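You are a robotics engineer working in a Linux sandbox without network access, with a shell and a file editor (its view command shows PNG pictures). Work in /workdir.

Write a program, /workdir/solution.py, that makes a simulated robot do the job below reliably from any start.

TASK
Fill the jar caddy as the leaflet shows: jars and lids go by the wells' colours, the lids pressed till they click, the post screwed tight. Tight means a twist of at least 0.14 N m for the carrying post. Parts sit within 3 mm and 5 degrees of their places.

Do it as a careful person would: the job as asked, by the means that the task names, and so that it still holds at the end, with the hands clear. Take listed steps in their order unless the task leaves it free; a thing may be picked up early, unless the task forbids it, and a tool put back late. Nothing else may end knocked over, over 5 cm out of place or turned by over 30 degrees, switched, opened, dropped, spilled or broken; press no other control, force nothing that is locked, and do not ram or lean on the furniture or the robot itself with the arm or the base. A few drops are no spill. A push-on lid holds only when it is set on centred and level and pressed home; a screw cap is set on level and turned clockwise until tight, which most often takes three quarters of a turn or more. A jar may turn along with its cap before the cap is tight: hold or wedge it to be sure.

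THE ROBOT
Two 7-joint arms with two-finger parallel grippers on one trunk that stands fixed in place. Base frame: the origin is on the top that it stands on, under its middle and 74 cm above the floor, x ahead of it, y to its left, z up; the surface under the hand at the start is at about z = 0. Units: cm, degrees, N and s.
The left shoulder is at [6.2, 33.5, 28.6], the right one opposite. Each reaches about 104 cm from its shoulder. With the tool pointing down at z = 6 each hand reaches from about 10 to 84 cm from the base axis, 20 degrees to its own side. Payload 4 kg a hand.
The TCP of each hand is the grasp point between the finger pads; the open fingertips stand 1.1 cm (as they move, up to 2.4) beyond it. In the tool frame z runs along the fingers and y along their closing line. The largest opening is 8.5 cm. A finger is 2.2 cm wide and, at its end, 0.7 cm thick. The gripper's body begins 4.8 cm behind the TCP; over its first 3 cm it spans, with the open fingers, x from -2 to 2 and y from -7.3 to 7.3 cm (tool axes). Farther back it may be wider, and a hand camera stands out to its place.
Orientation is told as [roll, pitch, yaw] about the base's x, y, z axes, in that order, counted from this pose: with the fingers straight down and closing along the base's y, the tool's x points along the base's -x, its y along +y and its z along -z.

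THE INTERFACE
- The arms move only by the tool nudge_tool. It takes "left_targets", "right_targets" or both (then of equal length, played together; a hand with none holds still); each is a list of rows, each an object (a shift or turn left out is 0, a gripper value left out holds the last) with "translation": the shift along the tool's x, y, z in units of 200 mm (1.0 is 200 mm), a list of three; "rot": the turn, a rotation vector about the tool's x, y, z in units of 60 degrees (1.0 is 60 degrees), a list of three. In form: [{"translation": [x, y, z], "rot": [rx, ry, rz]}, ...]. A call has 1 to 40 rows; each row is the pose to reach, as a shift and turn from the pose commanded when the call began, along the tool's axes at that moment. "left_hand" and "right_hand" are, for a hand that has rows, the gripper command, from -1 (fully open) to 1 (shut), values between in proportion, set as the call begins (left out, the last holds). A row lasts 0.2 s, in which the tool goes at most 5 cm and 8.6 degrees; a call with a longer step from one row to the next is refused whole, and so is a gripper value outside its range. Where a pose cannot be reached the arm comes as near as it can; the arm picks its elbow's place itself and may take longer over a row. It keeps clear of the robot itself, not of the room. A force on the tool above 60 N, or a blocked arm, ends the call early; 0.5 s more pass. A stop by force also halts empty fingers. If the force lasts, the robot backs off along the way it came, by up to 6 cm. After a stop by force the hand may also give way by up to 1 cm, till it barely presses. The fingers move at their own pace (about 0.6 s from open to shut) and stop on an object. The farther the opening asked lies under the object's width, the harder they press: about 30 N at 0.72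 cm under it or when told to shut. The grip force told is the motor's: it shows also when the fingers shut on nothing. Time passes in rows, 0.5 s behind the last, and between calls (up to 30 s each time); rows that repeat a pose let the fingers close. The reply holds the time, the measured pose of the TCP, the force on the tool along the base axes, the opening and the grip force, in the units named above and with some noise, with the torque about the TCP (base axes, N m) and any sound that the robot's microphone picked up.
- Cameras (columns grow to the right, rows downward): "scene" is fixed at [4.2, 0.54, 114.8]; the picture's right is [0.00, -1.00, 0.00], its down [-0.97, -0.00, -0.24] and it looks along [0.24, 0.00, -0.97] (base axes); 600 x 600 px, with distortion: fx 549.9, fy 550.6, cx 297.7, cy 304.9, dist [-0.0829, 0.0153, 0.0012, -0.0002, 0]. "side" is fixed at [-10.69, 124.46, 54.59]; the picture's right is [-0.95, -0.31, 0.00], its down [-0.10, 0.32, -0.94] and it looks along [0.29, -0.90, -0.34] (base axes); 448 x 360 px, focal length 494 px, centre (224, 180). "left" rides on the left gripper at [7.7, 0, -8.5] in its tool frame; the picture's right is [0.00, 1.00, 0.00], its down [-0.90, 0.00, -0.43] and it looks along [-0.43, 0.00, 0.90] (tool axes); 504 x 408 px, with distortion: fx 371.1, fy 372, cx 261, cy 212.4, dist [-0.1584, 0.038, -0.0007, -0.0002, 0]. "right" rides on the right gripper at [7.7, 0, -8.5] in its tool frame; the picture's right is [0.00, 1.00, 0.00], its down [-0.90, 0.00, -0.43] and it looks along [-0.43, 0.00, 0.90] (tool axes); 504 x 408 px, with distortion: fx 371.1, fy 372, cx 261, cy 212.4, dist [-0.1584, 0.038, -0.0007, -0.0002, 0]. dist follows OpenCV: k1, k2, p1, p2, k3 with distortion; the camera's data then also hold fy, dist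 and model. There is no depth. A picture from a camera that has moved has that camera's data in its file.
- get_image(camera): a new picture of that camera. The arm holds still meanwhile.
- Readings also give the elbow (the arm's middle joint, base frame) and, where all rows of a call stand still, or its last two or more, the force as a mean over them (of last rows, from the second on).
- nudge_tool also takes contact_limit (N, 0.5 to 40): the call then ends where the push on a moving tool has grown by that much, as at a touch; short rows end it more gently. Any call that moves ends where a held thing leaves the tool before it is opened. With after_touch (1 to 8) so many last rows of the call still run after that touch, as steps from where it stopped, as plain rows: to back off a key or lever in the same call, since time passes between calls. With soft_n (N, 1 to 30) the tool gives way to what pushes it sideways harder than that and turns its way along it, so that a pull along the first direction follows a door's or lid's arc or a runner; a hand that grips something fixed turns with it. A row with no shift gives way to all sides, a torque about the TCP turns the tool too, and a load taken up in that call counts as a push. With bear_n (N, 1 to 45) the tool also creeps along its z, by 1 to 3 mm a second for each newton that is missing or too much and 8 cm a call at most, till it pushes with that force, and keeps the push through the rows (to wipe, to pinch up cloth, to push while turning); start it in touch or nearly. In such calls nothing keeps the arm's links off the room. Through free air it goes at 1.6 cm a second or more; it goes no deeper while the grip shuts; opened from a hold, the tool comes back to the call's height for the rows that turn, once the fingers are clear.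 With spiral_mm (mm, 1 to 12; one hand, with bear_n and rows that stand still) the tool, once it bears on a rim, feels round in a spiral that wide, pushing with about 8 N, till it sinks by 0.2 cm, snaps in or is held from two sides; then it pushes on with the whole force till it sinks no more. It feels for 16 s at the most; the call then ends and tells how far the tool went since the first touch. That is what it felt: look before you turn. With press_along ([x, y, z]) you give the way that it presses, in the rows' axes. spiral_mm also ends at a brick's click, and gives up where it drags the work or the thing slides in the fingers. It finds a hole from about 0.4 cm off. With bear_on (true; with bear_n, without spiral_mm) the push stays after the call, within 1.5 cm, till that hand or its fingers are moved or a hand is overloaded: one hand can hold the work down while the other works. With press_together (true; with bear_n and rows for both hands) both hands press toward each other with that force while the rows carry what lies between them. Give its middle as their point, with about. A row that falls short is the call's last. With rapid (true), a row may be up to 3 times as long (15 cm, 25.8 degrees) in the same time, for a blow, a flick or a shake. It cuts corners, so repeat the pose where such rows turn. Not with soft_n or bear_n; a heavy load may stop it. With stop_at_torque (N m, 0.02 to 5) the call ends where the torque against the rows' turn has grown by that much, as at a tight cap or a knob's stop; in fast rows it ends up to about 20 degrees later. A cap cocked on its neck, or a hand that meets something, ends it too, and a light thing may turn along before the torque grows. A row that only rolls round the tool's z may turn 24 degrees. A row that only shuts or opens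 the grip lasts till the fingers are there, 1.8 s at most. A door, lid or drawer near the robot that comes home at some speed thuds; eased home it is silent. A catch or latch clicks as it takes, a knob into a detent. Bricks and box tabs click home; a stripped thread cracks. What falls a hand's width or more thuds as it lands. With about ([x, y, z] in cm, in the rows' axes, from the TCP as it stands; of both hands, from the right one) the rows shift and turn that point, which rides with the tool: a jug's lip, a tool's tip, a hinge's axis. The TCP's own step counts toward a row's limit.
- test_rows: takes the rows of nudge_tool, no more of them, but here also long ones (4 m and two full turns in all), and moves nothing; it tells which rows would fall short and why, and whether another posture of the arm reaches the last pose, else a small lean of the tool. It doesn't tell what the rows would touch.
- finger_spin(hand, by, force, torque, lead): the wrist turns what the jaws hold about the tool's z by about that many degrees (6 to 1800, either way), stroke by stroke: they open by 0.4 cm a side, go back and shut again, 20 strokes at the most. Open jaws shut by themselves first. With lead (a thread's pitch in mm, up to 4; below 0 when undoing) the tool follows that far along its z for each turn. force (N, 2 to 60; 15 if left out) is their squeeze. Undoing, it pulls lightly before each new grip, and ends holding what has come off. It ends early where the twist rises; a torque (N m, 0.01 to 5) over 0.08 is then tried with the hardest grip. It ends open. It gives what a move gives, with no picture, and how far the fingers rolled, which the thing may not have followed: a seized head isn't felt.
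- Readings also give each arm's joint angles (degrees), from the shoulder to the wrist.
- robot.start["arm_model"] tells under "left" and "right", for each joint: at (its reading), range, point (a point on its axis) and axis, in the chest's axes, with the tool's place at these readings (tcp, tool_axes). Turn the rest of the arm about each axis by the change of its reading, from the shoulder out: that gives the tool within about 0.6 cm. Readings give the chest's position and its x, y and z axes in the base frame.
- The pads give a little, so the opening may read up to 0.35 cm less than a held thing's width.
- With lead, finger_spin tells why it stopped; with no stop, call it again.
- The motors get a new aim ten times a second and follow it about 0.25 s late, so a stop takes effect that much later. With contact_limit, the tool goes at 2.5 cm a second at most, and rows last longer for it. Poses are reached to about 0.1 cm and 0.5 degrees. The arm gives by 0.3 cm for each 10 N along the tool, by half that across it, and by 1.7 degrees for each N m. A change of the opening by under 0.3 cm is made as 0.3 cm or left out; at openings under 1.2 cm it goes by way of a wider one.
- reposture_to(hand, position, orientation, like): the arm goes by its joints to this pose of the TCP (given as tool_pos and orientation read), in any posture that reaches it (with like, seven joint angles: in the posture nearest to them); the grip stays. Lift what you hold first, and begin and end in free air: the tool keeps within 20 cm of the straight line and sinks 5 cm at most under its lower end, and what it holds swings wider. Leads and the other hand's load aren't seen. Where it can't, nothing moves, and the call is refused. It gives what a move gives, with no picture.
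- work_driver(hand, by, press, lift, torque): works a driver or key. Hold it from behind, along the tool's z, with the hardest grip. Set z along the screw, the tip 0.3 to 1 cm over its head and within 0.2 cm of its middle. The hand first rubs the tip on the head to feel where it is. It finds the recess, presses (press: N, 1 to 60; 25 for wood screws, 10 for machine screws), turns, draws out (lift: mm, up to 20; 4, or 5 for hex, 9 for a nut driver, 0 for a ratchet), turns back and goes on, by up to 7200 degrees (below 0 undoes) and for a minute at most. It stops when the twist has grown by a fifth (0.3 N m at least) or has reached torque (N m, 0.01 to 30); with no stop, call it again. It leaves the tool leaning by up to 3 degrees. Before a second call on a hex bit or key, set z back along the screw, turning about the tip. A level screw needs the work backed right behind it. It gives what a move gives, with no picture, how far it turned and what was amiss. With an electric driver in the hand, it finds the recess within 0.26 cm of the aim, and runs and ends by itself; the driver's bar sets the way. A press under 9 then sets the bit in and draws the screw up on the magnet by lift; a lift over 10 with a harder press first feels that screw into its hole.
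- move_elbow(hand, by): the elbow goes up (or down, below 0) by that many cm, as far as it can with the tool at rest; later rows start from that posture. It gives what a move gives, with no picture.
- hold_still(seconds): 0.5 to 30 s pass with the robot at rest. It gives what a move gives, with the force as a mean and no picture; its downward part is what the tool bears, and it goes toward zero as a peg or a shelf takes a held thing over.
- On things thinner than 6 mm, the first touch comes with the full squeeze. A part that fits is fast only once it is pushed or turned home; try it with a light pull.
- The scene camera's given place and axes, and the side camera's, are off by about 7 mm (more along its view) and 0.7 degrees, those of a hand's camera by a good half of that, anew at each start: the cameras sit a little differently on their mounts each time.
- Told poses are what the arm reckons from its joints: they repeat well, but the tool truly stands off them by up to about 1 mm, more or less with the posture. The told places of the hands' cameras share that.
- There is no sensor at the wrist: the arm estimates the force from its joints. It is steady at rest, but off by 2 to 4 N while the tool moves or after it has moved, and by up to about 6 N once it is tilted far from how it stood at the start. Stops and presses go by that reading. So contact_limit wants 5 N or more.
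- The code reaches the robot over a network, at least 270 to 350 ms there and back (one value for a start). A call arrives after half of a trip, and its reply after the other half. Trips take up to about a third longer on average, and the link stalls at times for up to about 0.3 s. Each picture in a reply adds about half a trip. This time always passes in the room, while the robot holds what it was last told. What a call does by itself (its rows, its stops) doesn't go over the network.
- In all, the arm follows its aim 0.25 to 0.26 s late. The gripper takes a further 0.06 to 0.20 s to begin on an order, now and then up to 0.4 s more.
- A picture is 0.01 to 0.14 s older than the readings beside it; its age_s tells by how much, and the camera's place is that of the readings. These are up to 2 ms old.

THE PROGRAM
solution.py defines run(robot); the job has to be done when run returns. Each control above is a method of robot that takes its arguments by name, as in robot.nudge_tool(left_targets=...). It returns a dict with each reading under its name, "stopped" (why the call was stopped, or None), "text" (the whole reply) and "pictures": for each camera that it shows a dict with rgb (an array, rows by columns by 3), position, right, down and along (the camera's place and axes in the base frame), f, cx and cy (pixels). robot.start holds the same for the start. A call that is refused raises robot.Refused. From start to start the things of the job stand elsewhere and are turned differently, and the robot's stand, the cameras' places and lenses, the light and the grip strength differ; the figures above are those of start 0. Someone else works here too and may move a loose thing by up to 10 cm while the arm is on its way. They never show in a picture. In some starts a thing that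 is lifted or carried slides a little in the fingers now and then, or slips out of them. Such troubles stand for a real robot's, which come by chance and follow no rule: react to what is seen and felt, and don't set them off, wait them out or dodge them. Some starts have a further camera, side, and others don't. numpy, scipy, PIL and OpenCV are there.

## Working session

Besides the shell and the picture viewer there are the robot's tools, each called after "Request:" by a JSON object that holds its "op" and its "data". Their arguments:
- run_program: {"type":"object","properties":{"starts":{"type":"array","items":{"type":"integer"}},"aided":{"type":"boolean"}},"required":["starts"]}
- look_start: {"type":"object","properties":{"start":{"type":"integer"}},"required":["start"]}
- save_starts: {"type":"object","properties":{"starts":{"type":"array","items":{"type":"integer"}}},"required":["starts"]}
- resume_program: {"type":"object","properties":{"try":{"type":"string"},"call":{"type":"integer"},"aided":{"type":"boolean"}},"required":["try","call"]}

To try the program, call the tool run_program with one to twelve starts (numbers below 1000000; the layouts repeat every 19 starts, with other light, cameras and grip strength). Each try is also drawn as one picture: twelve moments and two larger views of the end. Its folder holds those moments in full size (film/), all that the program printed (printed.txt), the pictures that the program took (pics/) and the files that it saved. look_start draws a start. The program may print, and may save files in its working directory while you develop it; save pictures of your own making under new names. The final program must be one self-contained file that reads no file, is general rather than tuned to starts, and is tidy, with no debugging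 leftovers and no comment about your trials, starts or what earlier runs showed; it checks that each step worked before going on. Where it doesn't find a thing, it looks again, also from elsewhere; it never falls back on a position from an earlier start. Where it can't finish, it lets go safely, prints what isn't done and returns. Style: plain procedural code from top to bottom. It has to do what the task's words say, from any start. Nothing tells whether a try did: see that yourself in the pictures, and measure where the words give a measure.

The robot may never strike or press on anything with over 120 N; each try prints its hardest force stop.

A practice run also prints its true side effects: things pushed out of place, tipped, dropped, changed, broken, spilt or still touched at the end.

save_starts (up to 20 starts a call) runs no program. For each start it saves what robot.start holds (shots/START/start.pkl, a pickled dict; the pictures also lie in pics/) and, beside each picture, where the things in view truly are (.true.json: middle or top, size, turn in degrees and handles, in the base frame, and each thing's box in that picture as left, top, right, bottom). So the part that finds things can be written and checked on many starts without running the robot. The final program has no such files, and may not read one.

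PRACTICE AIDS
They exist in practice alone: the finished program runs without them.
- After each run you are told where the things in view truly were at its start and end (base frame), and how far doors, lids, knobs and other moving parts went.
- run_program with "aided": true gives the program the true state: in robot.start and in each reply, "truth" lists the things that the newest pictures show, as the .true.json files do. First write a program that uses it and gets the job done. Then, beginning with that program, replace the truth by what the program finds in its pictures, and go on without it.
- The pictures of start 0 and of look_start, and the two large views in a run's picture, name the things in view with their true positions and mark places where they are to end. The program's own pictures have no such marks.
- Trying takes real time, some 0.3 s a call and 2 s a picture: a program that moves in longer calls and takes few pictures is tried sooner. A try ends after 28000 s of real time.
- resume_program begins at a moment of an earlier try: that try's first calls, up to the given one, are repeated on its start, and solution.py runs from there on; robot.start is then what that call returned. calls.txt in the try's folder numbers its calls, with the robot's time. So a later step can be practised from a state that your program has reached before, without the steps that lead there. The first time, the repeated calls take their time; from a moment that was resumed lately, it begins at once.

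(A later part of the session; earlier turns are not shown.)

```bash
cd /workdir; cat src/e_task.py
```

```text
# ---------------------------------------------------------------- the steps

def shun(hand, position, axes):
    STATE['shunned'].append((hand, position, axes))


def pick_up(part, plan):
    """Looks at a part and takes it. Tells whether it did, which it doesn't if the look calls for a new plan."""
    hand, grip, pick = plan['hand'], plan['grip'], plan['pick']
    take_turn(hand)
    try:
        set_fingers(hand, pick['opening'])
        travel(hand, drawn_back(pick['position'], pick['axes']), pick['axes'])
    except Trouble:
        shun(hand, pick['position'], pick['axes'])
        raise
    check_parts([take_picture(hand)], part)
    if any(other['foot'] is None and other['searches'] == 0 for other in PARTS.values()) or part['foot'] is None:
        return False
    position, axes = holding_pose(grip, part['foot'], part['axis'], pick['axes'])
    if (np.linalg.norm(position - pick['position']) > 1.5 or angle_between(axes[:, 2], pick['axes'][:, 2]) > 15
            or grip_clearance(part, grip, position, axes, pick['opening']) < min(pick['room'] - .15, .3)):
        return False
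    way = [drawn_back(position, axes), position - 6.5 * axes[:, 2], position]
    if not can_move(hand, way, axes):
        shun(hand, position, axes)
        raise Trouble(f"the {part['name']} can't be reached that way")
    move(hand, way[:2], axes)
    move(hand, way[2:], axes, contact_limit=7)
    if np.linalg.norm(tool_pose(hand)[0] - position) > .35:
        shun(hand, position, axes)
        raise Trouble(f"the fingers met something on the way to the {part['name']}")
    set_fingers(hand, 0)
    if abs(opening_of(hand) - grip['width']) > .45:
        set_fingers(hand, pick['opening'])
        part['misses'] += 1
        if part['misses'] % 2 == 0:   # what was seen there may not be the part at all
            shun(hand, position, axes)
            lose(part)
        raise Trouble(f"the fingers didn't get hold of the {part['name']}")
    STATE['held'] = dict(hand=hand, part=part, grip=dict(grip))
    part.update(searches=0, misses=0)
    return True


def measure_grip(picture):
    """Measures how the held part sits between the fingers; it may have slid down or turned."""
    hand, part, grip = holding()
    position, axes = tool_pose(hand)
    views, closing = views_of(part, [picture], position), axes[:, 1]
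    across, down, _ = frame_about(closing, np.cross(closing, UP)).T
    pinched = part['foot'] + grip['station'] * part['axis']
    freedom = np.array([[*.04 * across, 0, 0, 0], [*.25 * down, 0, 0, 0], [*.1 * closing, 0, 0, 0],
                        [*np.cross(.025 * closing, mark_of(part) - pinched), *.1 * closing]])

    def poses(rows):
        turned = Rotation.from_rotvec(rows[:, 2:] * closing).apply(part['axis'])
        return pinched + rows[:, :2] @ [across, down] - grip['station'] * turned, turned

    guesses = np.random.default_rng(0).normal(size=(600, 3)) * [.2, .7, .25]
    slid = climb(lambda rows: match_score(part, views, *poses(rows)) - .15 * rows[:, 0] ** 2, guesses,
                 np.array([.1, .3, .1]), count=120)[0]
    starts = np.array([(0, sunk, turn) for sunk in (0, slid[1]) for turn in (0, -.2, .2, -.42, .42, -.7, .7)] + [slid])
    matches = [judge_pose(part, views, foot, axis, freedom, resting=False) for foot, axis in zip(*poses(starts))]
    counts = np.array([len(part_outline(part, foot, axis, picture['eye'])[0]) for _, foot, axis in matches])
    merits = np.array([match[0] for match in matches]) * np.sqrt(counts / counts[0]) + .07 * (starts == 0).all(1)
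    merits -= [.004 * angle_between(axis, part['axis']) for _, _, axis in matches]   # a mirrored pose looks alike
    sure, foot, axis = matches[merits.argmax()]
    if sure > (.55 if merits.argmax() else .4):
        grip.update(foot=grip['foot'] + (foot - part['foot']) @ axes * [1, 0, 1], axis=axis @ axes)
        part.update(foot=position + axes @ grip['foot'], axis=axis)


def check_colour(picture):
    """Makes sure, seen from close by, that the held part isn't another one of its kind."""
    part = STATE['held']['part']
    views = views_of(part, [picture], mark_of(part))
    likeness = {other['name']: part_scores(other, views, part['foot'][None], part['axis'][None])[0, 0]
                for other in PARTS.values() if other['kind'] == part['kind'] and not other['placed']}
    best = PARTS[max(likeness, key=likeness.get)]
    if likeness[best['name']] > max(.35, 2 * likeness[part['name']]):
        for key in ('foot', 'axis', 'last'):
            best[key], part[key] = part[key], best[key]
        STATE['held']['part'] = best
        raise Trouble(f"that was the {best['name']}, not the {part['name']}")


def let_go(opening):
    hand = STATE['held']['hand']
    STATE['held'] = None
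    set_fingers(hand, opening)


def draw_back(hand):
    move(hand, [drawn_back(*tool_pose(hand))])


def carry_over(plan):
    """Carries the held part over its place and looks at both. Gives the tool's pose that puts it there."""
    hand, part, grip = holding()
    refound = False
    for _ in range(4):
        put = plan['put']
        try:
            carry(put['position'], put['axes'])
        except Trouble:
            if STATE['held']:
                shun(hand, put['position'], put['axes'])
            raise
        picture = take_picture(hand)
        measure_grip(picture)
        if plan['final']:
            check_colour(picture)
            if not follow_caddy([picture]) and not refound:
                refind_caddy()
                take_turn(hand)
                refound = True
            plan['foot'] = seat_of(part)
        position, axes = holding_pose(grip, plan['foot'], plan['axis'], put['axes'])
        here, turn = tool_pose(hand)
        if np.linalg.norm((position - here)[:2]) < 2.5 and np.trace(axes.T @ turn) > 2.97:
            return position, axes
        plan['put'] = best_stance(part, hand, grip, plan['foot'], plan['axis'], PUT_SLACKS, .1)
        if not plan['put']:
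            break
    raise Trouble(f"the {part['name']} can't be put there as it is held")


def lower_to(hand, position, axes, height):
    """Brings the tool over a pose at the height that it has, and then down to this height above the pose."""
    move(hand, [np.r_[position[:2], tool_pose(hand)[0][2]], position + height * UP], axes)


def set_down(plan):
    """Sets the held part down in the open."""
    hand, part, _ = holding()
    position, axes = carry_over(plan)
    lower_to(hand, position, axes, 3)
    if not feel_down(hand, position, axes, 1.2, 6)[1]:
        feel_down(hand, position - UP, axes, .3, 6)
    let_go(plan['put']['opening'] + .5)
    part.update(foot=np.r_[part['foot'][:2], plan['foot'][2]], axis=plan['axis'])
    draw_back(hand)


def set_in(plan):
    """Sets the held part into its well, on its jar or on the stud, and feels that it has gone in."""
    hand, part, _ = holding()
    entry = ENTRIES[part['kind']]
    for _ in range(3):
        position, axes = carry_over(plan)
        lower_to(hand, position, axes, entry + 1.5)
        above, touched = feel_down(hand, position, axes, entry + .4, 8)
        if .55 * entry < above < entry + .6:
            command('nudge_tool', **{f'{hand}_targets': [{}] * 3}, bear_n=10, spiral_mm=4)
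            above = tool_pose(hand)[0][2] - position[2]
        if touched and above <= .55 * entry or 'snap' in STATE['heard']:
            return
        move(hand, [tool_pose(hand)[0] + .5 * UP])
        if move(hand, [tool_pose(hand)[0] + 2.5 * UP], contact_limit=6)['stopped'] and part['kind'] == 'post':
            feel_down(hand, position + above * UP, axes, .3, 6)   # it hangs on the thread, so it is on after all
            return
    raise Trouble(f"the {part['name']} didn't go in")


def press_lid(lid, hand):
    """Presses a lid that lies on its jar with the shut fingertips till it clicks."""
    position, axes = tool_pose(hand)
    axes = frame_about(-UP, axes[:, 0])
    top = seat_of(lid) + (LID_HEIGHT + finger_tip(0)) * UP
    move(hand, [position + 3 * UP, top + 1.2 * UP], axes)
    set_fingers(hand, 0)
    for depth in (0, .25, .45):
        if 'snap' not in STATE['heard']:
            feel_down(hand, top, axes, .5, 8)
            command('nudge_tool', **{f'{hand}_targets': [{}] * 8}, bear_n=45)
        if 'snap' not in STATE['heard'] and depth:
            move(hand, [tool_pose(hand)[0] - depth * UP] * 4)
        move(hand, [top + 1.2 * UP])
    move(hand, [raised(top)])
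    lid['fast'] = 'snap' in STATE['heard']
    if not lid['fast']:
        lid['placed'] = False
        raise Trouble(f"the {lid['name']} didn't click")


def spin_post(hand, way, twist):
    """Turns the post by its knob, on (1) or off (-1). Tells whether it got tight, or came off.

    The strokes keep to the middle of the wrist's range; toward its ends the arm would lose its posture.
    """
    for _ in range(24):
        stopped = str(command('finger_spin', hand=hand, by=way * POST_STROKE, force=20, torque=twist,
                              lead=way * POST_PITCH_MM)['stopped'])
        if 'torque asked' in stopped:
            return way > 0
        if opening_of(hand) < KNOB_WIDTH + .4:
            return way < 0 and opening_of(hand) > KNOB_WIDTH - .5
        back = -way * POST_STROKE / 2 - joints_of(hand)[6]
        command('nudge_tool', **{f'{hand}_targets': [{'rot': [0, 0, back / 60 * row / 12]} for row in range(1, 13)]})
    return False


def screw_post(post, hand):
    """Turns the post, held on the stud by its knob, till it is tight, and feels that it has gone all the way down."""
    held, start = STATE['held'], tool_pose(hand)[0]
    STATE['held'] = None
    tight = spin_post(hand, 1, POST_TWIST)
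    set_fingers(hand, 6)
    axes = frame_about(-UP, tool_pose(hand)[1][:, 0])
    top = np.r_[start[:2], CADDY_TOP + POST_LENGTH + finger_tip(0)]
    move(hand, [tool_pose(hand)[0] + 2 * UP, top + 1.8 * UP])
    set_fingers(hand, 0)
    above, touched = feel_down(hand, top, axes, .9, 6)
    move(hand, [top + 1.8 * UP])
    if tight and touched and above < .35:
        post.update(foot=seat_of(post), axis=UP, placed=True, fast=True)
        return draw_back(hand)
    if tight and touched:   # it has jammed on the way down, so it is taken off again
        set_fingers(hand, 6)
        move(hand, [start], contact_limit=7)
        if spin_post(hand, -1, 2 * POST_TWIST):
            STATE['held'] = held
    raise Trouble("the post didn't screw down")


def plan_or_make_room(part):
    """Gives the next move: of the part itself, or of a neighbour that is in the way."""
    plan = next_move(part, .45) or next_move(part, .2)
    loose = [other for other in PARTS.values() if other is not part and other['foot'] is not None
             and not other['placed'] and other['name'] not in STATE['moved']]
    for other in sorted(loose, key=lambda other: solid_distance(part, mark_of(other)))[:3]:
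        aside = not plan and solid_distance(part, mark_of(other)) < 7 and next_move(other, .2, first_stage=1)
        if aside:
            return other, aside
    plan = plan or next_move(part, -.35) or next_move(part, -.8)
    if not plan:
        lose(part)
        raise Trouble(f"there is no way to take the {part['name']}")
    return part, plan


def advance(part):
    """Takes one step toward having a part in its place and fast."""
    search_missing(part)
    if part['foot'] is None:
        raise Trouble(f"the {part['name']} wasn't found")
    mover, plan = plan_or_make_room(part)
    if not pick_up(mover, plan):
        return
    if is_on_stud(mover):
        return screw_post(mover, plan['hand'])
    if not plan['final']:
        STATE['moved'].append(mover['name'])
        return set_down(plan)
    STATE['heard'] = ''
    set_in(plan)
    if part['kind'] == 'post':
        return screw_post(part, plan['hand'])
    let_go(plan['put']['opening'])
    part.update(foot=seat_of(part), axis=UP, placed=True)
    if part['kind'] == 'lid':
        return press_lid(part, plan['hand'])
    draw_back(plan['hand'])
    part['fast'] = True


def put_aside():
    """Sets down what is held, standing if it can be, at the nearest free place that the hand reaches."""
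    hand, part, grip = holding()
    for axes in ([UP], lying_axes(part['kind']), [-UP]):
        for foot, axis in free_places(part, axes):
            put = best_stance(part, hand, grip, foot, axis, PUT_SLACKS, 0)
            if put:
                return set_down(dict(put=put, foot=foot, axis=axis, final=False))
    put_down_here()


def put_down_here():
    """Lowers what is held till it touches something, and lets go of it."""
    hand, part, grip = holding()
    move(hand, [tool_pose(hand)[0] * [1, 1, 0] + 2 * UP], contact_limit=6)
    let_go(grip['width'] + 1.5)
    lose(part)


def recover():
    """Brings the hands back into free air, empty, after a step that failed."""
    for unload in [put_aside] * 3 + [put_down_here] * 2:
        try:
            if STATE['held']:
                unload()
            for hand in HANDS:
                if tool_pose(hand)[0][2] < HOVER_HEIGHT - 1:
                    draw_back(hand)
            return
        except Exception as trouble:
            print(trouble)


def attempt(step, *arguments):
    """Runs a step. Where it fails, says why and recovers. Tells whether it went well."""
    try:
        step(*arguments)
        return True
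    except Exception as trouble:
        print(trouble)
        recover()
        return False


def finish(part, most_troubles):
    """Works on a part till it is fast in its place, or till too much has gone wrong."""
    STATE.update(shunned=[], moved=[])
    part['searches'] = troubles = 0
    for _ in range(30):
        given_up = troubles >= most_troubles or part['foot'] is None and part['searches'] >= MOST_SEARCHES
        if part['fast'] or given_up or STATE['held']:
            return
        troubles += not attempt(advance, part)


def straighten(part, top):
    """Bears on the top of a jar that stands askew in its well, or on its lid, and draws it over the well's middle."""
    fingertips = dict(foot=finger_tip(2) * UP, axis=-UP, width=2)
    stances = {hand: best_stance(part, hand, fingertips, top, UP, (0,), .3) for hand in HANDS}
    if not any(stances.values()):
        raise Trouble(f"the {part['name']} stands askew, out of reach")
    hand = min(filter(stances.get, HANDS), key=lambda hand: stances[hand]['cost'])
    position, axes = stances[hand]['position'], stances[hand]['axes']
    take_turn(hand)
    set_fingers(hand, 2)
    travel(hand, raised(position), axes)
    move(hand, [position + 1.5 * UP])
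    feel_down(hand, position, axes, 1.2, 6)
    way = np.linspace(0, 1, 6)[:, None] * (part['foot'] - top) * [1, 1, 0]
    move(hand, tool_pose(hand)[0] + np.vstack([way, way[[-1] * 4]]), bear_n=15)
    move(hand, [position + 1.5 * UP])
    move(hand, [raised(position)])


def inspect_caddy(parts):
    """Looks whether the parts that were put in are in their places, and whether the jars stand straight."""
    pictures = refind_caddy()
    for part in parts:
        if part['fast']:
            foot = part['foot'] - (part['kind'] == 'post') * (SEATS['post'] - CADDY_TOP) * UP
            views = views_of(part, pictures, mark_of(part))
            if len(views) > 1 and part_scores(part, views, foot[None], UP[None])[0, 0] < .15:
                print(f"the {part['name']} isn't in its place")
                lose(part)
    for colour in COLOURS:
        jar, lid = PARTS[f'{colour} jar'], PARTS[f'{colour} lid']
        if jar['fast']:
            part = lid if lid['fast'] else jar
            top = top_of(part, pictures)
            jar['askew'] = np.linalg.norm((top - part['foot'])[:2]) > .45
            if jar['askew']:
                straighten(part, top)


def fill_with(kind):
    """Puts in all parts of one kind, in the leaflet's order, and checks them."""
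    parts = [part for part in PARTS.values() if part['kind'] == kind
             and (kind != 'lid' or PARTS[f"{part['colour']} jar"]['fast'])]
    for turn in range(4):
        for part in parts:
            finish(part, 5 if turn else 12)
        attempt(inspect_caddy, parts)
        if (turn or all(part['fast'] for part in parts)) and not any(part['askew'] for part in PARTS.values()):
            return


def run(robot):
    STATE.update(robot=robot, readings=dict(robot.start), heard='', held=None, parked=set(), shunned=[], moved=[],
                 mount={hand: np.zeros(6) for hand in HANDS}, white={})
    ROOM.clear()
    list_parts()
    if attempt(survey) or attempt(survey):
        for kind in SHAPES:
            fill_with(kind)
    for hand in HANDS:
        attempt(park, hand)
    undone = [name for name, part in PARTS.items() if not part['fast'] or part['askew']]
    print('Not done: ' + ', '.join(undone) if undone else 'The caddy is filled.')
```

```bash
cd /workdir; sed -n 268,385p src/b_vision.py
```

```text
    """Finds the two mats beside the caddy and the leaflet behind it."""
    pairs = border_pairs(MAT_HALF, MAT_TOP, (.3, .7, 1.4))
    ROOM['mats'] = []
    for hand, side in HANDS.items():
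        own = [picture for picture in pictures if picture['hand'] == hand]
        near, far = sorted(ROOM['caddy'][1] + side * np.array([18, 44]))
        pose, score = find_flat(own, 'slate', *pairs, (26, near, -18), (44, far, 18))
        if score > .3:
            ROOM['mats'].append(pose)
    drawings = [(15, 6.2), (5, 6), (-5, 7.5), (-15, 7.1), (15, 20.3), (5, 20.2), (-5, 20.2), (-15, 20.2)]
    shifts = [((0, 0), (0, -4.6)), ((-2.5, -.5), (-2.5, -4.6)), ((2.5, .3), (2.5, -3.8)),
              ((2, .8), (2, 4.4)), ((-2.5, .3), (-2.5, 4.4)), ((3, 0), (5, -1.5)), ((-3, -.5), (-5, 1.5))]
    inked, blank = (np.array([(up + shift[k][1]) * LEAFLET_SLOPE + [0, across + shift[k][0], 0]
                              for across, up in drawings for shift in shifts]) for k in (0, 1))
    ahead = [picture for picture in pictures if picture['axes'][0, 2] > .05]
    ROOM['leaflet'] = find_flat(ahead, 'shade', inked, blank, (42, -28, -15), (64, 28, 15))[0]


# ---------------------------------------------------------------- finding the parts

def paint_of(part, paint):
    return {'own': part['colour'], 'filling': FILLINGS.get(part['colour'])}.get(paint, paint)


@cache
def outline_table(kind):
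    """Sample places on a part's rims and flanks: station, radius, direction, side of the body, kind of edge, paint."""
    samples = [(station, radius, way, side, end, paint)
               for station, radius, paint, side, end in SHAPES[kind]['rims'] for way in circle(int(16 * radius))]
    samples += [(low + share * (high - low), r_low + share * (r_high - r_low), (0, side, 0), 0, 'flank', paint)
                for low, r_low, high, r_high, paint in SHAPES[kind]['sides']
                for side in (-1, 1) for share in np.linspace(0, 1, 5)]
    return [np.array(column) for column in zip(*samples)]


def outline_points(kind, away, level, step=1):
    """For eyes at (away, 0, level) in a part's axes: its edges' points, tangents, outward directions, which show."""
    stations, radii, ways, sides, ends, _ = (column[::step] for column in outline_table(kind))
    away, rise, flank = away[:, None], level[:, None] - stations, ends == 'flank'
    ways = unit(ways + (flank * radii / np.sqrt(np.maximum(away ** 2 - radii ** 2, .1)))[..., None] * [1, 0, 0])
    near = (away * ways[..., 0] - radii) / np.hypot(away, rise)
    end_shows = (rise * sides < 0) & (ends != 'band')
    from_end = np.select([ends == 'body', ends == 'sunk', ends == 'mouth', ends == 'bevel'],
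                         [near < -.03, near < .15, near > .25, (near > .25) & (np.hypot(away, rise) < 17)], True)
    shows = np.where(end_shows, from_end, (near > .08) & ~np.isin(ends, ('mouth', 'bevel', 'hole')))
    shows = np.where(flank, (away > 1.3 * radii) & (away > .25 * abs(rise)), shows)
    tangents = np.where(flank[:, None], UP, ways[..., [1, 0, 2]] * [-1, 1, 0])
    outward = np.where((flank | end_shows)[..., None], ways, -sides[:, None] * UP)
    return radii[:, None] * ways + stations[:, None] * UP, tangents, outward, shows


@cache
def face_points(kind):
    """Sample points of a part's faces, with their normals, weights and paints."""
    samples = []
    for low, r_low, high, r_high, paint, weight in SHAPES[kind]['faces']:
        length = np.hypot(high - low, r_high - r_low)
        shares = (np.arange(np.ceil(length / 1.2)) + .5) / np.ceil(length / 1.2)
        for share in shares:
            radius = r_low + share * (r_high - r_low)
            around = circle(10 if radius > .8 else 6)
            for outward in around[around[:, 0] > (-2 if abs(r_high - r_low) > .5 else .2)]:
                samples.append((radius * outward + (low + share * (high - low)) * UP,
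                                ((high - low) * outward + (r_low - r_high) * UP) / length,
                                weight * radius * length / len(shares) / len(around), paint))
    return [np.array(column) for column in zip(*samples)]


def part_scores(part, views, feet, axes):
    """For poses of a part: how well the views show its colours there, and how well its outline."""
    local, normals, areas, paints = face_points(part['kind'])
    totals, shown = 0, .15
    for picture, mask in views:
        eye = camera_pose(picture)[0]
        frames = np.swapaxes(frame_about(axes, eye - feet), 1, 2)
        away, _, level = dot(frames, (eye - feet)[:, None]).T
        weights = areas * np.maximum(dot(normals, unit(np.c_[away, 0 * away, level][:, None] - local)), 0)
        pixels = project(picture, feet[:, None] + local @ frames)
        seen = weights * look_up(mask, pixels)
        likeness = np.zeros(seen.shape)
        for paint in set(paints):
            likeness[:, paints == paint] = look_up(paint_map(picture, paint_of(part, paint)),
                                                   pixels[:, paints == paint])
        points, tangents, _, shows = outline_points(part['kind'], away, level, 3)
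        pixels, ahead = (project(picture, feet[:, None] + p @ frames) for p in (points, points + .01 * tangents))
        shows = shows * look_up(mask, pixels)
        crisp = -(look_up(paint_map(picture, 'edges'), pixels) * (unit(ahead - pixels) @ [1, -1j]) ** 2).real
        weight = (seen.sum(1) / (weights.sum(1) + 1e-9)) ** 2 * np.minimum(40 / np.hypot(away, level), 1)
        totals += weight * np.array([dot(seen, likeness) / (seen.sum(1) + 1e-9),
                                     dot(shows, crisp) / (shows.sum(1) + 1)])
        shown += weight
    return np.maximum(totals / shown, 0) if views else np.zeros((2, len(feet)))


def ground_gap(kind, feet, axes):
    points = rim_points(kind, feet, axes, 8)
    return (points[..., 2] - ground_height(points)).min(-1)


def unrest(kind, feet, axes):
    """A penalty for poses that sink into what is under them or float above it."""
    gap = ground_gap(kind, feet, axes)
    return .12 * np.maximum(-gap - .15, 0) + .09 * np.clip(gap - .3, 0, 3)


def match_score(part, views, feet, axes):
    colour, outline = part_scores(part, views, feet, axes)
    return np.sqrt(colour) * (.3 + outline)


def match_part(part, views, marks, axes, step):
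    """The best pose of a part near the guessed ones, by its colours. Gives the score, the foot and the axis."""
    mark = SHAPES[part['kind']]['mark']

    def score(rows):
        axes = unit(rows[:, 3:])
        feet = rows[:, :3] - mark * axes
        return match_score(part, views, feet, axes) - unrest(part['kind'], feet, axes)
```

```bash
cd /workdir; cat src/d_move.py; cat src/a_base.py
```

```text
# ---------------------------------------------------------------- moving

def command(control, **arguments):
    """Calls one of the robot's controls, and keeps track of the readings, the sounds and what is held."""
    robot = STATE['robot']
    try:
        reply = getattr(robot, control)(**arguments)
    except robot.Refused as refusal:
        raise Refusal(f'{control} was refused: {refusal}')
    STATE['readings'].update(reply)
    STATE['heard'] += str(reply.get('heard', ''))
    held = STATE['held']
    if held:
        position, axes = tool_pose(held['hand'])
        held['part'].update(foot=position + axes @ held['grip']['foot'], axis=axes @ held['grip']['axis'])
        if opening_of(held['hand']) < held['grip']['width'] - .85:
            STATE['held'] = None
            lose(held['part'])
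            raise Trouble(f"the {held['part']['name']} slipped out")
    return reply


def lose(part):
    part.update(last=mark_of(part), foot=None, axis=None, placed=False, fast=False, askew=False)


def take_picture(hand):
    return prepare_picture(command('get_image', camera=hand)['pictures'][hand], hand, opening_of(hand))


def rows_through(hand, places, axes=None):
    """Rows that take the tool through the places, turning it to axes on the way to the first."""
    start, start_axes = tool_pose(hand)
    turn = np.zeros(3) if axes is None else Rotation.from_matrix(start_axes.T @ axes).as_rotvec(degrees=True)
    rows, last = [], start
    for place in places:
        count = 1 + int(max(np.linalg.norm(place - last) / 3, 0 if rows else np.linalg.norm(turn) / 6))
        shares = np.arange(1, count + 1) / count
        rows += [{'translation': ((last + share * (place - last) - start) @ start_axes / 20).tolist(),
                  'rot': (turn * (1 if rows else share) / 60).tolist()} for share in shares]
        last = place
    return rows


def move(hand, places, axes=None, **options):
    return command('nudge_tool', **{f'{hand}_targets': rows_through(hand, places, axes)}, **options)


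def can_move(hand, places, axes):
    return 'fall short' not in command('test_rows', **{f'{hand}_targets': rows_through(hand, places, axes)})['text']


def set_fingers(hand, opening):
    command('nudge_tool', **{f'{hand}_targets': [{}] * 4, f'{hand}_hand': max(1 - 2 * opening / 8.5, -1)})


def feel_down(hand, position, axes, slow_from, limit):
    """Lowers the tool till it touches, slowly near position. Gives how far above that it ends, and if it touched."""
    heights = np.arange(slow_from, -.6, -.12)
    stopped = move(hand, position + heights[:, None] * UP, axes, contact_limit=limit)['stopped']
    above = tool_pose(hand)[0][2] - position[2]
    return above, bool(stopped) or above > heights[-1] + .25


def swing(hand, position, axes, joints):
    """Takes an arm by its joints to a pose; where that is refused, the tool goes the same way by rows."""
    angles = Rotation.from_matrix(axes @ TOOL_DOWN).as_euler('xyz', degrees=True)
    try:
        command('reposture_to', hand=hand, position=position.tolist(), orientation=angles.tolist(),
                like=(joints * JOINT_SIGNS[hand]).tolist())
    except Refusal:
        way = np.linspace(joints_of(hand), joints, 2 + int(abs(joints - joints_of(hand)).max() / 35))[1:]
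        for place, turn in zip(*arm_chain(hand, way)[2:]):
            if not can_move(hand, [place], turn) or move(hand, [place], turn)['stopped']:
                break
    reached, reached_axes = tool_pose(hand)
    if np.linalg.norm(reached - position) > 1.5 or np.trace(axes.T @ reached_axes) < 2.95:
        raise Trouble(f"the {hand} arm didn't get there")


def travel(hand, position, axes, enough=2.5):
    """Takes a hand to a pose through free air, higher up if the direct way is too tight."""
    start, start_axes = tool_pose(hand)
    routes = []
    for shift in ((0, 0, 0), (0, 0, 6), (-5, 0, 10), (0, 0, 16), (-10, 0, 16), (6, 0, 12)):
        poses = [(start + shift, start_axes), (position + shift, axes)] * any(shift) + [(position, axes)]
        route = [(place, turn, joints_for(hand, place, turn)) for place, turn in poses]
        if route[-1][2] is None:
            raise Trouble('a pose is out of reach')
        route = [stop for stop in route if stop[2] is not None]
        routes.append((path_clearance(hand, [joints_of(hand)] + [stop[2] for stop in route]) - .1 * len(route), route))
        if routes[-1][0] > enough:
            break
    room, route = max(routes, key=lambda route: route[0])
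    if room < min(0, path_clearance(hand, [joints_of(hand)] * 2) - .8):
        raise Trouble('there is no free way')
    STATE['parked'].discard(hand)
    for stop in route:
        swing(hand, *stop)


def carry(position, axes):
    """Lifts the held part no higher than the way needs, and takes it over the pose at which it is to be put."""
    hand, part, _ = holding()
    poses = [tool_pose(hand), (position + 3.5 * UP, axes)]
    for height in np.arange(CARRY_HEIGHTS[part['kind']], 16, 1.5):
        ends = [(place + UP * max(height - place[2] - (load_points() @ turn[2]).min(), 0), turn)
                for place, turn in poses]
        joints = [joints_for(hand, *end) for end in ends]
        if all(angles is not None for angles in joints) and path_clearance(hand, joints) > 1.5:
            break
    move(hand, [ends[0][0]])
    travel(hand, *ends[1], enough=1)


def park(hand):
    if hand not in STATE['parked']:
        travel(hand, np.array([30., 55 * HANDS[hand], 32]), tool_axes(170 * HANDS[hand]))
        STATE['parked'].add(hand)


def take_turn(hand):
    park(other_hand(hand))


# ---------------------------------------------------------------- looking round

def view_from(hand, eye, axes):
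    """A picture from a place of the camera; none if the hand can't get there."""
    if not holds(hand) and opening_of(hand) < 8:
        set_fingers(hand, 8.5)
    held = STATE['held']
    try:
        travel(hand, eye - axes @ CAMERA_AT, axes)
    except Trouble:
        if STATE['held'] is not held:
            raise
        return []
    return [take_picture(hand)]


def look_round(point, distance, count):
    """Pictures of a point from several sides, taken with the nearer hand as far as it reaches."""
    pictures, yaws = [], []
    for hand in sorted(HANDS, key=lambda hand: abs(np.linalg.norm(SHOULDERS[hand] - point) - 45) + 99 * holds(hand)):
        way = point - SHOULDERS[hand]
        for turn in (70, 290, 180, 120, 240, 30, 330):
            yaw = np.degrees(np.arctan2(way[1], way[0])) + HANDS[hand] * turn
            axes = tool_axes(yaw, 3)
            eye = point - distance * axes @ CAMERA_ALONG + 3 * axes[:, 0]
            joints = joints_for(hand, eye - axes @ CAMERA_AT, axes)
            fresh = all(abs((yaw - used + 180) % 360 - 180) > 35 for used in yaws)
            if len(pictures) < count and fresh and joints is not None:
                take_turn(hand)
                if path_clearance(hand, [joints] * 2) > 3:
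                    pictures += view_from(hand, eye, axes)
                    yaws.append(yaw)
    return pictures


def sweep(hand, places, turn=0):
    """Pictures from a list of places, with the hand turned on by turn at each."""
    take_turn(hand)
    side = HANDS[hand]
    return [picture for (x, y, z), yaw, pitch in places
            for picture in view_from(hand, np.array([x, side * y, z], float), tool_axes(side * (yaw + turn), pitch))]


def calibration_views(hand):
    """Close pictures of the caddy from four sides, each with the caddy in another part of the field."""
    take_turn(hand)
    middle = np.array([*ROOM['caddy'][:2], CADDY_TOP - .8])
    way, pictures = middle - SHOULDERS[hand], []
    for turn, pitch, distance, aside in ((65, 12, 25, 5), (150, -5, 24, -5), (210, 15, 27, 5), (295, -5, 23, -4)):
        axes = tool_axes(np.degrees(np.arctan2(way[1], way[0])) + HANDS[hand] * turn, pitch)
        pictures += view_from(hand, middle + axes @ ([-3, aside, 0] - distance * CAMERA_ALONG), axes)
    return pictures


def calibrate_cameras(more_pictures):
    """Learns from close pictures of the caddy how the cameras sit. Tells whether its edges then agree."""
    pictures = calibration_views('right') + calibration_views('left') + more_pictures
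    return fit_caddy(pictures, (.8, .6, .4, .25, .15, .15), calibrate=True) >= .55


def survey():
    """Looks over the whole table, finds all that is on it and learns how the hands' cameras sit."""
    for hand in sorted(HANDS, key=lambda hand: -HANDS[hand] * tool_pose(hand)[0][1]):
        park(hand)
    pictures = []
    for hand in HANDS:
        pictures += sweep(hand, SURVEY)
        STATE['white'][hand] = find_white([picture for picture in pictures if picture['hand'] == hand])
    central = [picture for picture in pictures if abs(picture['eye'][1]) < 20]
    for hand in HANDS:
        if not find_caddy(central):
            central += sweep(hand, WIDER_SURVEY)
    if 'caddy' not in ROOM:
        raise Trouble("the caddy wasn't found")
    find_furniture(pictures)
    if not calibrate_cameras(central[::2]):
        refind_caddy()
        calibrate_cameras([])
    find_furniture(pictures)
    find_parts(pictures, .45)


def refind_caddy():
    """Seeks the caddy round where it was. Gives the pictures that show it."""
    for distance in (34, 42):
        pictures = look_round(np.array([*ROOM['caddy'][:2], CADDY_TOP]), distance, 3)
        if pictures and (follow_caddy(pictures) or find_caddy(pictures) and follow_caddy(pictures, (.8, .6, .4))):
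            return pictures
    raise Trouble("the caddy wasn't found again")


def follow_caddy(pictures, reaches=(.45,)):
    """Measures the caddy's pose anew, and with it that of the parts in it. Tells whether it was where expected."""
    before = ROOM['caddy']
    seat_placed_parts()
    found = fit_caddy(pictures, (*reaches, .3, .15, .15)) > .5
    if not found:
        ROOM['caddy'] = before
    seat_placed_parts()
    return found


def seat_placed_parts():
    for part in PARTS.values():
        if part['placed']:
            part['foot'] = seat_of(part)


def check_parts(pictures, sought=None):
    """Checks that the loose parts in view are where they were, and measures the sought one closely."""
    for part in sorted(PARTS.values(), key=lambda part: part is not sought):
        if part['foot'] is None or part['placed'] or STATE['held'] and STATE['held']['part'] is part:
            continue
        if part is not sought:
            showing = [picture for picture in pictures if share_in_view(part, picture) > .85]
            colour, outline = part_scores(part, views_of(part, showing, mark_of(part)),
                                          part['foot'][None], part['axis'][None])
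            if not showing or colour[0] > .3 and outline[0] > .15:
                continue
        sure, foot, axis = track_part(part, pictures)
        if sure > .45:
            part.update(foot=foot, axis=axis)
        elif part is sought or sure < .25:
            lose(part)


def search_missing(wanted):
    """Seeks the parts whose place isn't known: round where they were, then all over the table, then farther out.
    For the wanted one, all that is done once more from other angles."""
    for part in PARTS.values():
        while part['foot'] is None and part['searches'] < (MOST_SEARCHES if part is wanted else 2):
            again, scope = divmod(part['searches'], 3) if part['last'] is not None else (part['searches'], 2)
            if scope == 0:
                pictures = look_round(part['last'] * [1, 1, 0], 38 - 8 * again, 3 + 2 * again)
                follow_caddy(pictures)
            else:
                places = SURVEY if scope == 1 else SURVEY + WIDER_SURVEY
                pictures = [picture for hand in HANDS for picture in sweep(hand, places, -35 * again)]
            check_parts(pictures)
            part['searches'] += 1
            find_parts(pictures, .55 if part['searches'] == 1 else .42)


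"""Fills the jar caddy: the jars, then the lids, then the carrying post.

Lengths are in cm, angles in degrees and forces in N. Every part is a body of
revolution, whose pose is the middle of its foot and the direction of its axis.
"""
from functools import cache

import cv2
import numpy as np
from scipy.optimize import least_squares, linear_sum_assignment
from scipy.spatial.transform import Rotation

# The leaflet's order, for the jars and again for the lids.
COLOURS = ('red', 'yellow', 'green', 'teal', 'orange', 'blue', 'black', 'purple')
FILLINGS = dict(zip(COLOURS, ('chilli', 'lemon', 'herb', 'herb', 'cumin', 'pale', 'black', 'pale')))
# Hue, its spread, and the saturations between which a paint begins to count.
PAINTS = {
    'red': (0, 20, .24, .42), 'yellow': (53, 13, .36, .52), 'green': (106, 22, .14, .30),
    'teal': (180, 26, .14, .30), 'orange': (28, 14, .34, .47), 'blue': (225, 20, .18, .34),
    'purple': (272, 24, .13, .28), 'chilli': (2, 20, .08, .25), 'lemon': (56, 15, .12, .30),
    'herb': (72, 26, .07, .20), 'cumin': (32, 15, .10, .25), 'wood': (30, 15, .17, .30),
    'any': (0, 1e4, .14, .28)}

# solids: cylinders (from, to, radius) along the axis, for keeping clear.
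# faces: cones (from, radius, to, radius, paint, weight), for recognising.
# rims: circles (station, radius, paint, side on which the body lies, what ends there).
# sides: cones (from, radius, to, radius, paint) whose flanks show as edges.
# mark: the station of the patch of colour that catches the eye; heights: where that patch is sought.
# plain: the match that a part in plain sight reaches.
SHAPES = {
    'jar': dict(
        solids=[(0, 6, 2.1)], plain=.75, mark=3.4, heights=(2.2, 3.2, 4.2, 5.4, 6.6),
        faces=[(2.4, 2.12, 4.4, 2.12, 'own', 3), (.45, 1.88, 2.3, 1.88, 'filling', .5),
               (4.6, 1.85, 5.5, 1.6, 'filling', .5), (5.5, 1.6, 5.5, 0, 'filling', 1),
               (.45, 0, .45, 1.88, 'filling', 1)],
        rims=[(2.4, 2.12, 'own', 1, 'band'), (4.4, 2.12, 'own', -1, 'band'),
              (5.5, 1.6, 'filling', -1, 'sunk'),
              (6, 1.7, 'filling', -1, 'mouth'), (.45, 1.88, 'filling', 1, 'body')],
        sides=[(2.6, 2.12, 4.25, 2.12, 'own'), (.7, 1.88, 2.1, 1.88, 'filling')]),
    'lid': dict(
        solids=[(0, 1.6, 2.3)], plain=.9, mark=.8, heights=(1.2, 2.2, 3.2, 4.4, 6, 8),
        faces=[(0, 2.26, 1.5, 2.26, 'own', 1), (1.6, 2.2, 1.6, 0, 'own', 1), (0, 0, 0, 2.2, 'own', 1)],
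        rims=[(.05, 2.26, 'own', 1, 'body'), (1.48, 2.25, 'own', -1, 'body'), (0, 1.93, 'own', 1, 'hole'),
              (1.48, 2.25, 'own', -1, 'bevel'), (1.6, 2.12, 'own', -1, 'bevel')],
        sides=[(.2, 2.27, 1.3, 2.27, 'own')]),
    'post': dict(
        solids=[(0, 1.7, 1.1), (1.7, 8.4, .6), (8.4, 11.2, 1.7)], plain=.58, mark=10, heights=(1.7, 2.6, 5, 8, 11, 14),
        faces=[(8.4, .65, 9.2, 1.7, 'own', 1), (9.2, 1.7, 10.9, 1.7, 'own', 1), (10.9, 1.7, 11.15, 1.45, 'own', 1),
               (11.15, 1.45, 11.15, 0, 'own', 1), (0, 1.1, 1.5, 1.1, 'metal', 1.5), (2, .6, 8.3, .6, 'metal', 1.5)],
        rims=[(0, 1.1, 'metal', 1, 'body'), (1.5, 1.1, 'metal', -1, 'disc'), (8.4, .65, 'own', 1, 'body'),
              (9.2, 1.7, 'own', 1, 'body'), (10.9, 1.7, 'own', -1, 'body'), (11.15, 1.45, 'own', -1, 'body')],
        sides=[(.2, 1.1, 1.3, 1.1, 'metal'), (2.4, .6, 5.1, .6, 'metal'), (5.4, .6, 8, .6, 'metal'),
               (9.4, 1.7, 10.7, 1.7, 'own')])}

CADDY_HALF, CADDY_TOP, STUD_TOP, RING_RADIUS, WELL_RADIUS = (13.2, 7.4), 3.1, 4.5, 2.79, 2.2
WELLS = np.array([(x, y, CADDY_TOP) for y in (4.1, -4.1) for x in (9.6, 3.2, -3.2, -9.6)])
SEATS = {'jar': 1.3, 'lid': 6.35, 'post': 3.6}   # the height of a part's foot when it has been set in
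ENTRIES = {'jar': 1.8, 'lid': .95, 'post': .9}   # how far a part sinks to there from where it meets the rim
CARRY_HEIGHTS = {'jar': 8.3, 'lid': 4.3, 'post': 4.3}   # the least height at which a part is carried
LID_HEIGHT, POST_LENGTH, KNOB_WIDTH = 1.6, 11.15, 3.4
POST_PITCH_MM, POST_STROKE, POST_TWIST = 1.25, 120, .25   # the twist in N m
MAT_HALF, MAT_TOP, MAT_PIN = (13.85, 12.95), .8, (9, -8.5)
LEAFLET_HALF, LEAFLET_LENGTH, LEAFLET_SLOPE = 21, 30.2, np.array([.5, 0, .866])
SILL_BEHIND, SILL_TOP, WALL_BEHIND = 14, 21, 20   # from the leaflet's foot

HANDS = {'left': 1, 'right': -1}
SHOULDERS = {hand: np.array([6, 33 * side, 28.58]) for hand, side in HANDS.items()}
JOINT_SIGNS = {'left': np.array([-1, 1, 1, 1, 1, 1, 1]), 'right': np.array([1, 1, -1, 1, -1, 1, -1])}
JOINT_LIMITS = np.array([175, 126, 175, 145, 175, 117, 175])
UPPER_ARM, FOREARM, WRIST_TO_TCP = 42.08, 31.44, 30.95
CAMERA_AT, CAMERA_ALONG = np.array([7.7, 0, -8.5]), np.array([-.4315, 0, .9021])
TOOL_DOWN = np.diag([-1., 1., -1.])
UP = np.array([0., 0., 1.])
SLIDING = np.eye(6)[[0, 1, 5]]   # the shifts and the turn of a thing that stays on the ground
HOVER_HEIGHT = 17
MOST_SEARCHES = 6
KEPT_MAPS = 4
# By how much the fingers open wider than a part: to take it, to take it from a tight place, and to let go.
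PICK_SLACKS, TIGHT_SLACKS, PUT_SLACKS = (2.2, 1.5, .9), (.9, .5), (1.2, .7)

# Places of the left hand's camera with the hand's yaw and pitch; the right hand mirrors them.
SURVEY = [((24, 56, 38), 195, 8), ((36, 62, 40), 265, 5), ((56, 50, 42), 195, 10), ((54, 16, 42), 170, 5),
          ((24, 15, 38), 170, 6), ((33, 6, 40), 90, 0), ((44, 36, 40), 75, 3), ((36, 12, 38), 15, 0)]
WIDER_SURVEY = [((42, 0, 44), 0, -5), ((44, 40, 44), 80, -12), ((26, 8, 42), 130, 10), ((22, 66, 42), 200, 5),
                ((30, 72, 42), 290, 0), ((42, 52, 44), 100, 0)]

STATE = {}   # the robot, its last readings, the cameras' corrections
ROOM = {}    # poses (x, y, yaw) of the caddy, the mats and the leaflet; the wells' colours
PARTS = {}   # the jars, the lids and the post, by name


class Trouble(Exception):
    """A step didn't work out."""


class Refusal(Trouble):
    """The robot refused a call, and nothing moved."""


# ---------------------------------------------------------------- geometry

def unit(v):
    return v / (np.linalg.norm(v, axis=-1, keepdims=True) + 1e-12)


def dot(a, b):
    return (a * b).sum(-1)


def angle_between(a, b):
    return np.degrees(np.arccos(np.clip(dot(a, b), -1, 1)))


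def circle(count):
    angles = np.linspace(0, 2 * np.pi, count, endpoint=False)
    return np.stack([np.cos(angles), np.sin(angles), 0 * angles], -1)


def frame_about(axis, toward=(.6, .48, .64)):
    """Three axes as columns: the third is axis, the first points to toward as well as it can."""
    toward = np.asarray(toward) + [1e-6, 2e-6, 0]
    first = unit(toward - dot(toward, axis)[..., None] * axis)
    return np.stack([first, np.cross(axis, first), axis], -1)


def from_flat(pose, local):
    """Points of a thing that stands at (x, y, yaw), in the base frame."""
    x, y, yaw = np.moveaxis(np.asarray(pose, float)[..., None], -2, 0)
    c, s = np.cos(np.radians(yaw)), np.sin(np.radians(yaw))
    a, b, z = np.atleast_2d(local).T
    return np.stack([x + c * a - s * b, y + s * a + c * b, z + 0 * x], -1)


def to_flat(pose, points):
    c, s = np.cos(np.radians(pose[2])), np.sin(np.radians(pose[2]))
    return (points - [pose[0], pose[1], 0]) @ np.array([[c, -s, 0], [s, c, 0], [0, 0, 1]])


def inside_by(pose, half, points):
    """How far points lie within a rectangle's outline; below 0 outside it."""
    return (half - abs(to_flat(pose, points)[..., :2])).min(-1)


def ground_height(points):
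    """The height at which a part would rest: on the table, a mat, the caddy, in a well or on what fills the well."""
    height = np.zeros(points.shape[:-1])
    for mat in ROOM.get('mats', []):
        height[inside_by(mat, MAT_HALF, points) > 0] = MAT_TOP
    if 'caddy' in ROOM:
        over = inside_by(ROOM['caddy'], CADDY_HALF, points) > 0
        levels = np.array([SEATS['lid'] + LID_HEIGHT * PARTS[f'{colour} lid']['placed']
                           if PARTS[f'{colour} jar']['placed'] else SEATS['jar'] for colour in ROOM['wells']])
        to_wells = np.linalg.norm(to_flat(ROOM['caddy'], points[over])[:, None, :2] - WELLS[:, :2], axis=-1)
        height[over] = np.where(to_wells.min(1) < WELL_RADIUS + .3, levels[to_wells.argmin(1)], CADDY_TOP)
    return height


def layout_middle():
    return np.mean([pose[1] for pose in ROOM['mats'] + [ROOM['caddy']]])


def rim_points(kind, foot, axis, count=12):
    """Points round both ends of each of a part's cylinders."""
    local = np.concatenate([radius * circle(count) + station * UP
                            for low, high, radius in SHAPES[kind]['solids'] for station in (low, high)])
    return foot[..., None, :] + local @ np.swapaxes(frame_about(axis), -1, -2)


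def mark_of(part):
    return part['foot'] + SHAPES[part['kind']]['mark'] * part['axis']


def finger_tip(opening):
    """How far the fingertips stand beyond the TCP; they swing on an arc."""
    return np.sqrt(5.7 ** 2 - (opening / 2 - .6) ** 2) - 3.3


def box_points(low, high, step):
    counts = [int(np.ceil((b - a) / step)) + 1 for a, b in zip(low, high)]
    grid = np.stack(np.meshgrid(*map(np.linspace, low, high, counts)), -1).reshape(-1, 3)
    return grid[np.isclose(grid, low).any(1) | np.isclose(grid, high).any(1)]


def finger_pieces(opening):
    """Pad, finger, knuckle and outer link of both fingers, as points in the tool's axes."""
    y, tip = opening / 2, finger_tip(opening)
    pieces = [box_points((-1.1, y, tip - 3.75), (1.1, y + .75, tip), .75),
              box_points((-.8, y + .7, tip - 4), (.8, y + 1.25, tip - .6), .9),
              np.concatenate([box_points((-1.5, y + .5, z), (1.5, y + 1.3 + 1.8 * k, z + .01), 1)
                              for k, z in ((0, tip - 3.4), (.5, tip - 4.1), (1, tip - 4.8))]),
              np.concatenate([box_points((-1.9, 0, z), (1.9, y + 3.1 + k * (3.9 - y) * .85, z + .01), 1.3)
                              for k, z in ((0, min(tip - 5.8, -4.8)), (.5, -6), (1, -7.5), (1, -9))])]
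    return pieces + [piece * [1, -1, 1] for piece in pieces]
```

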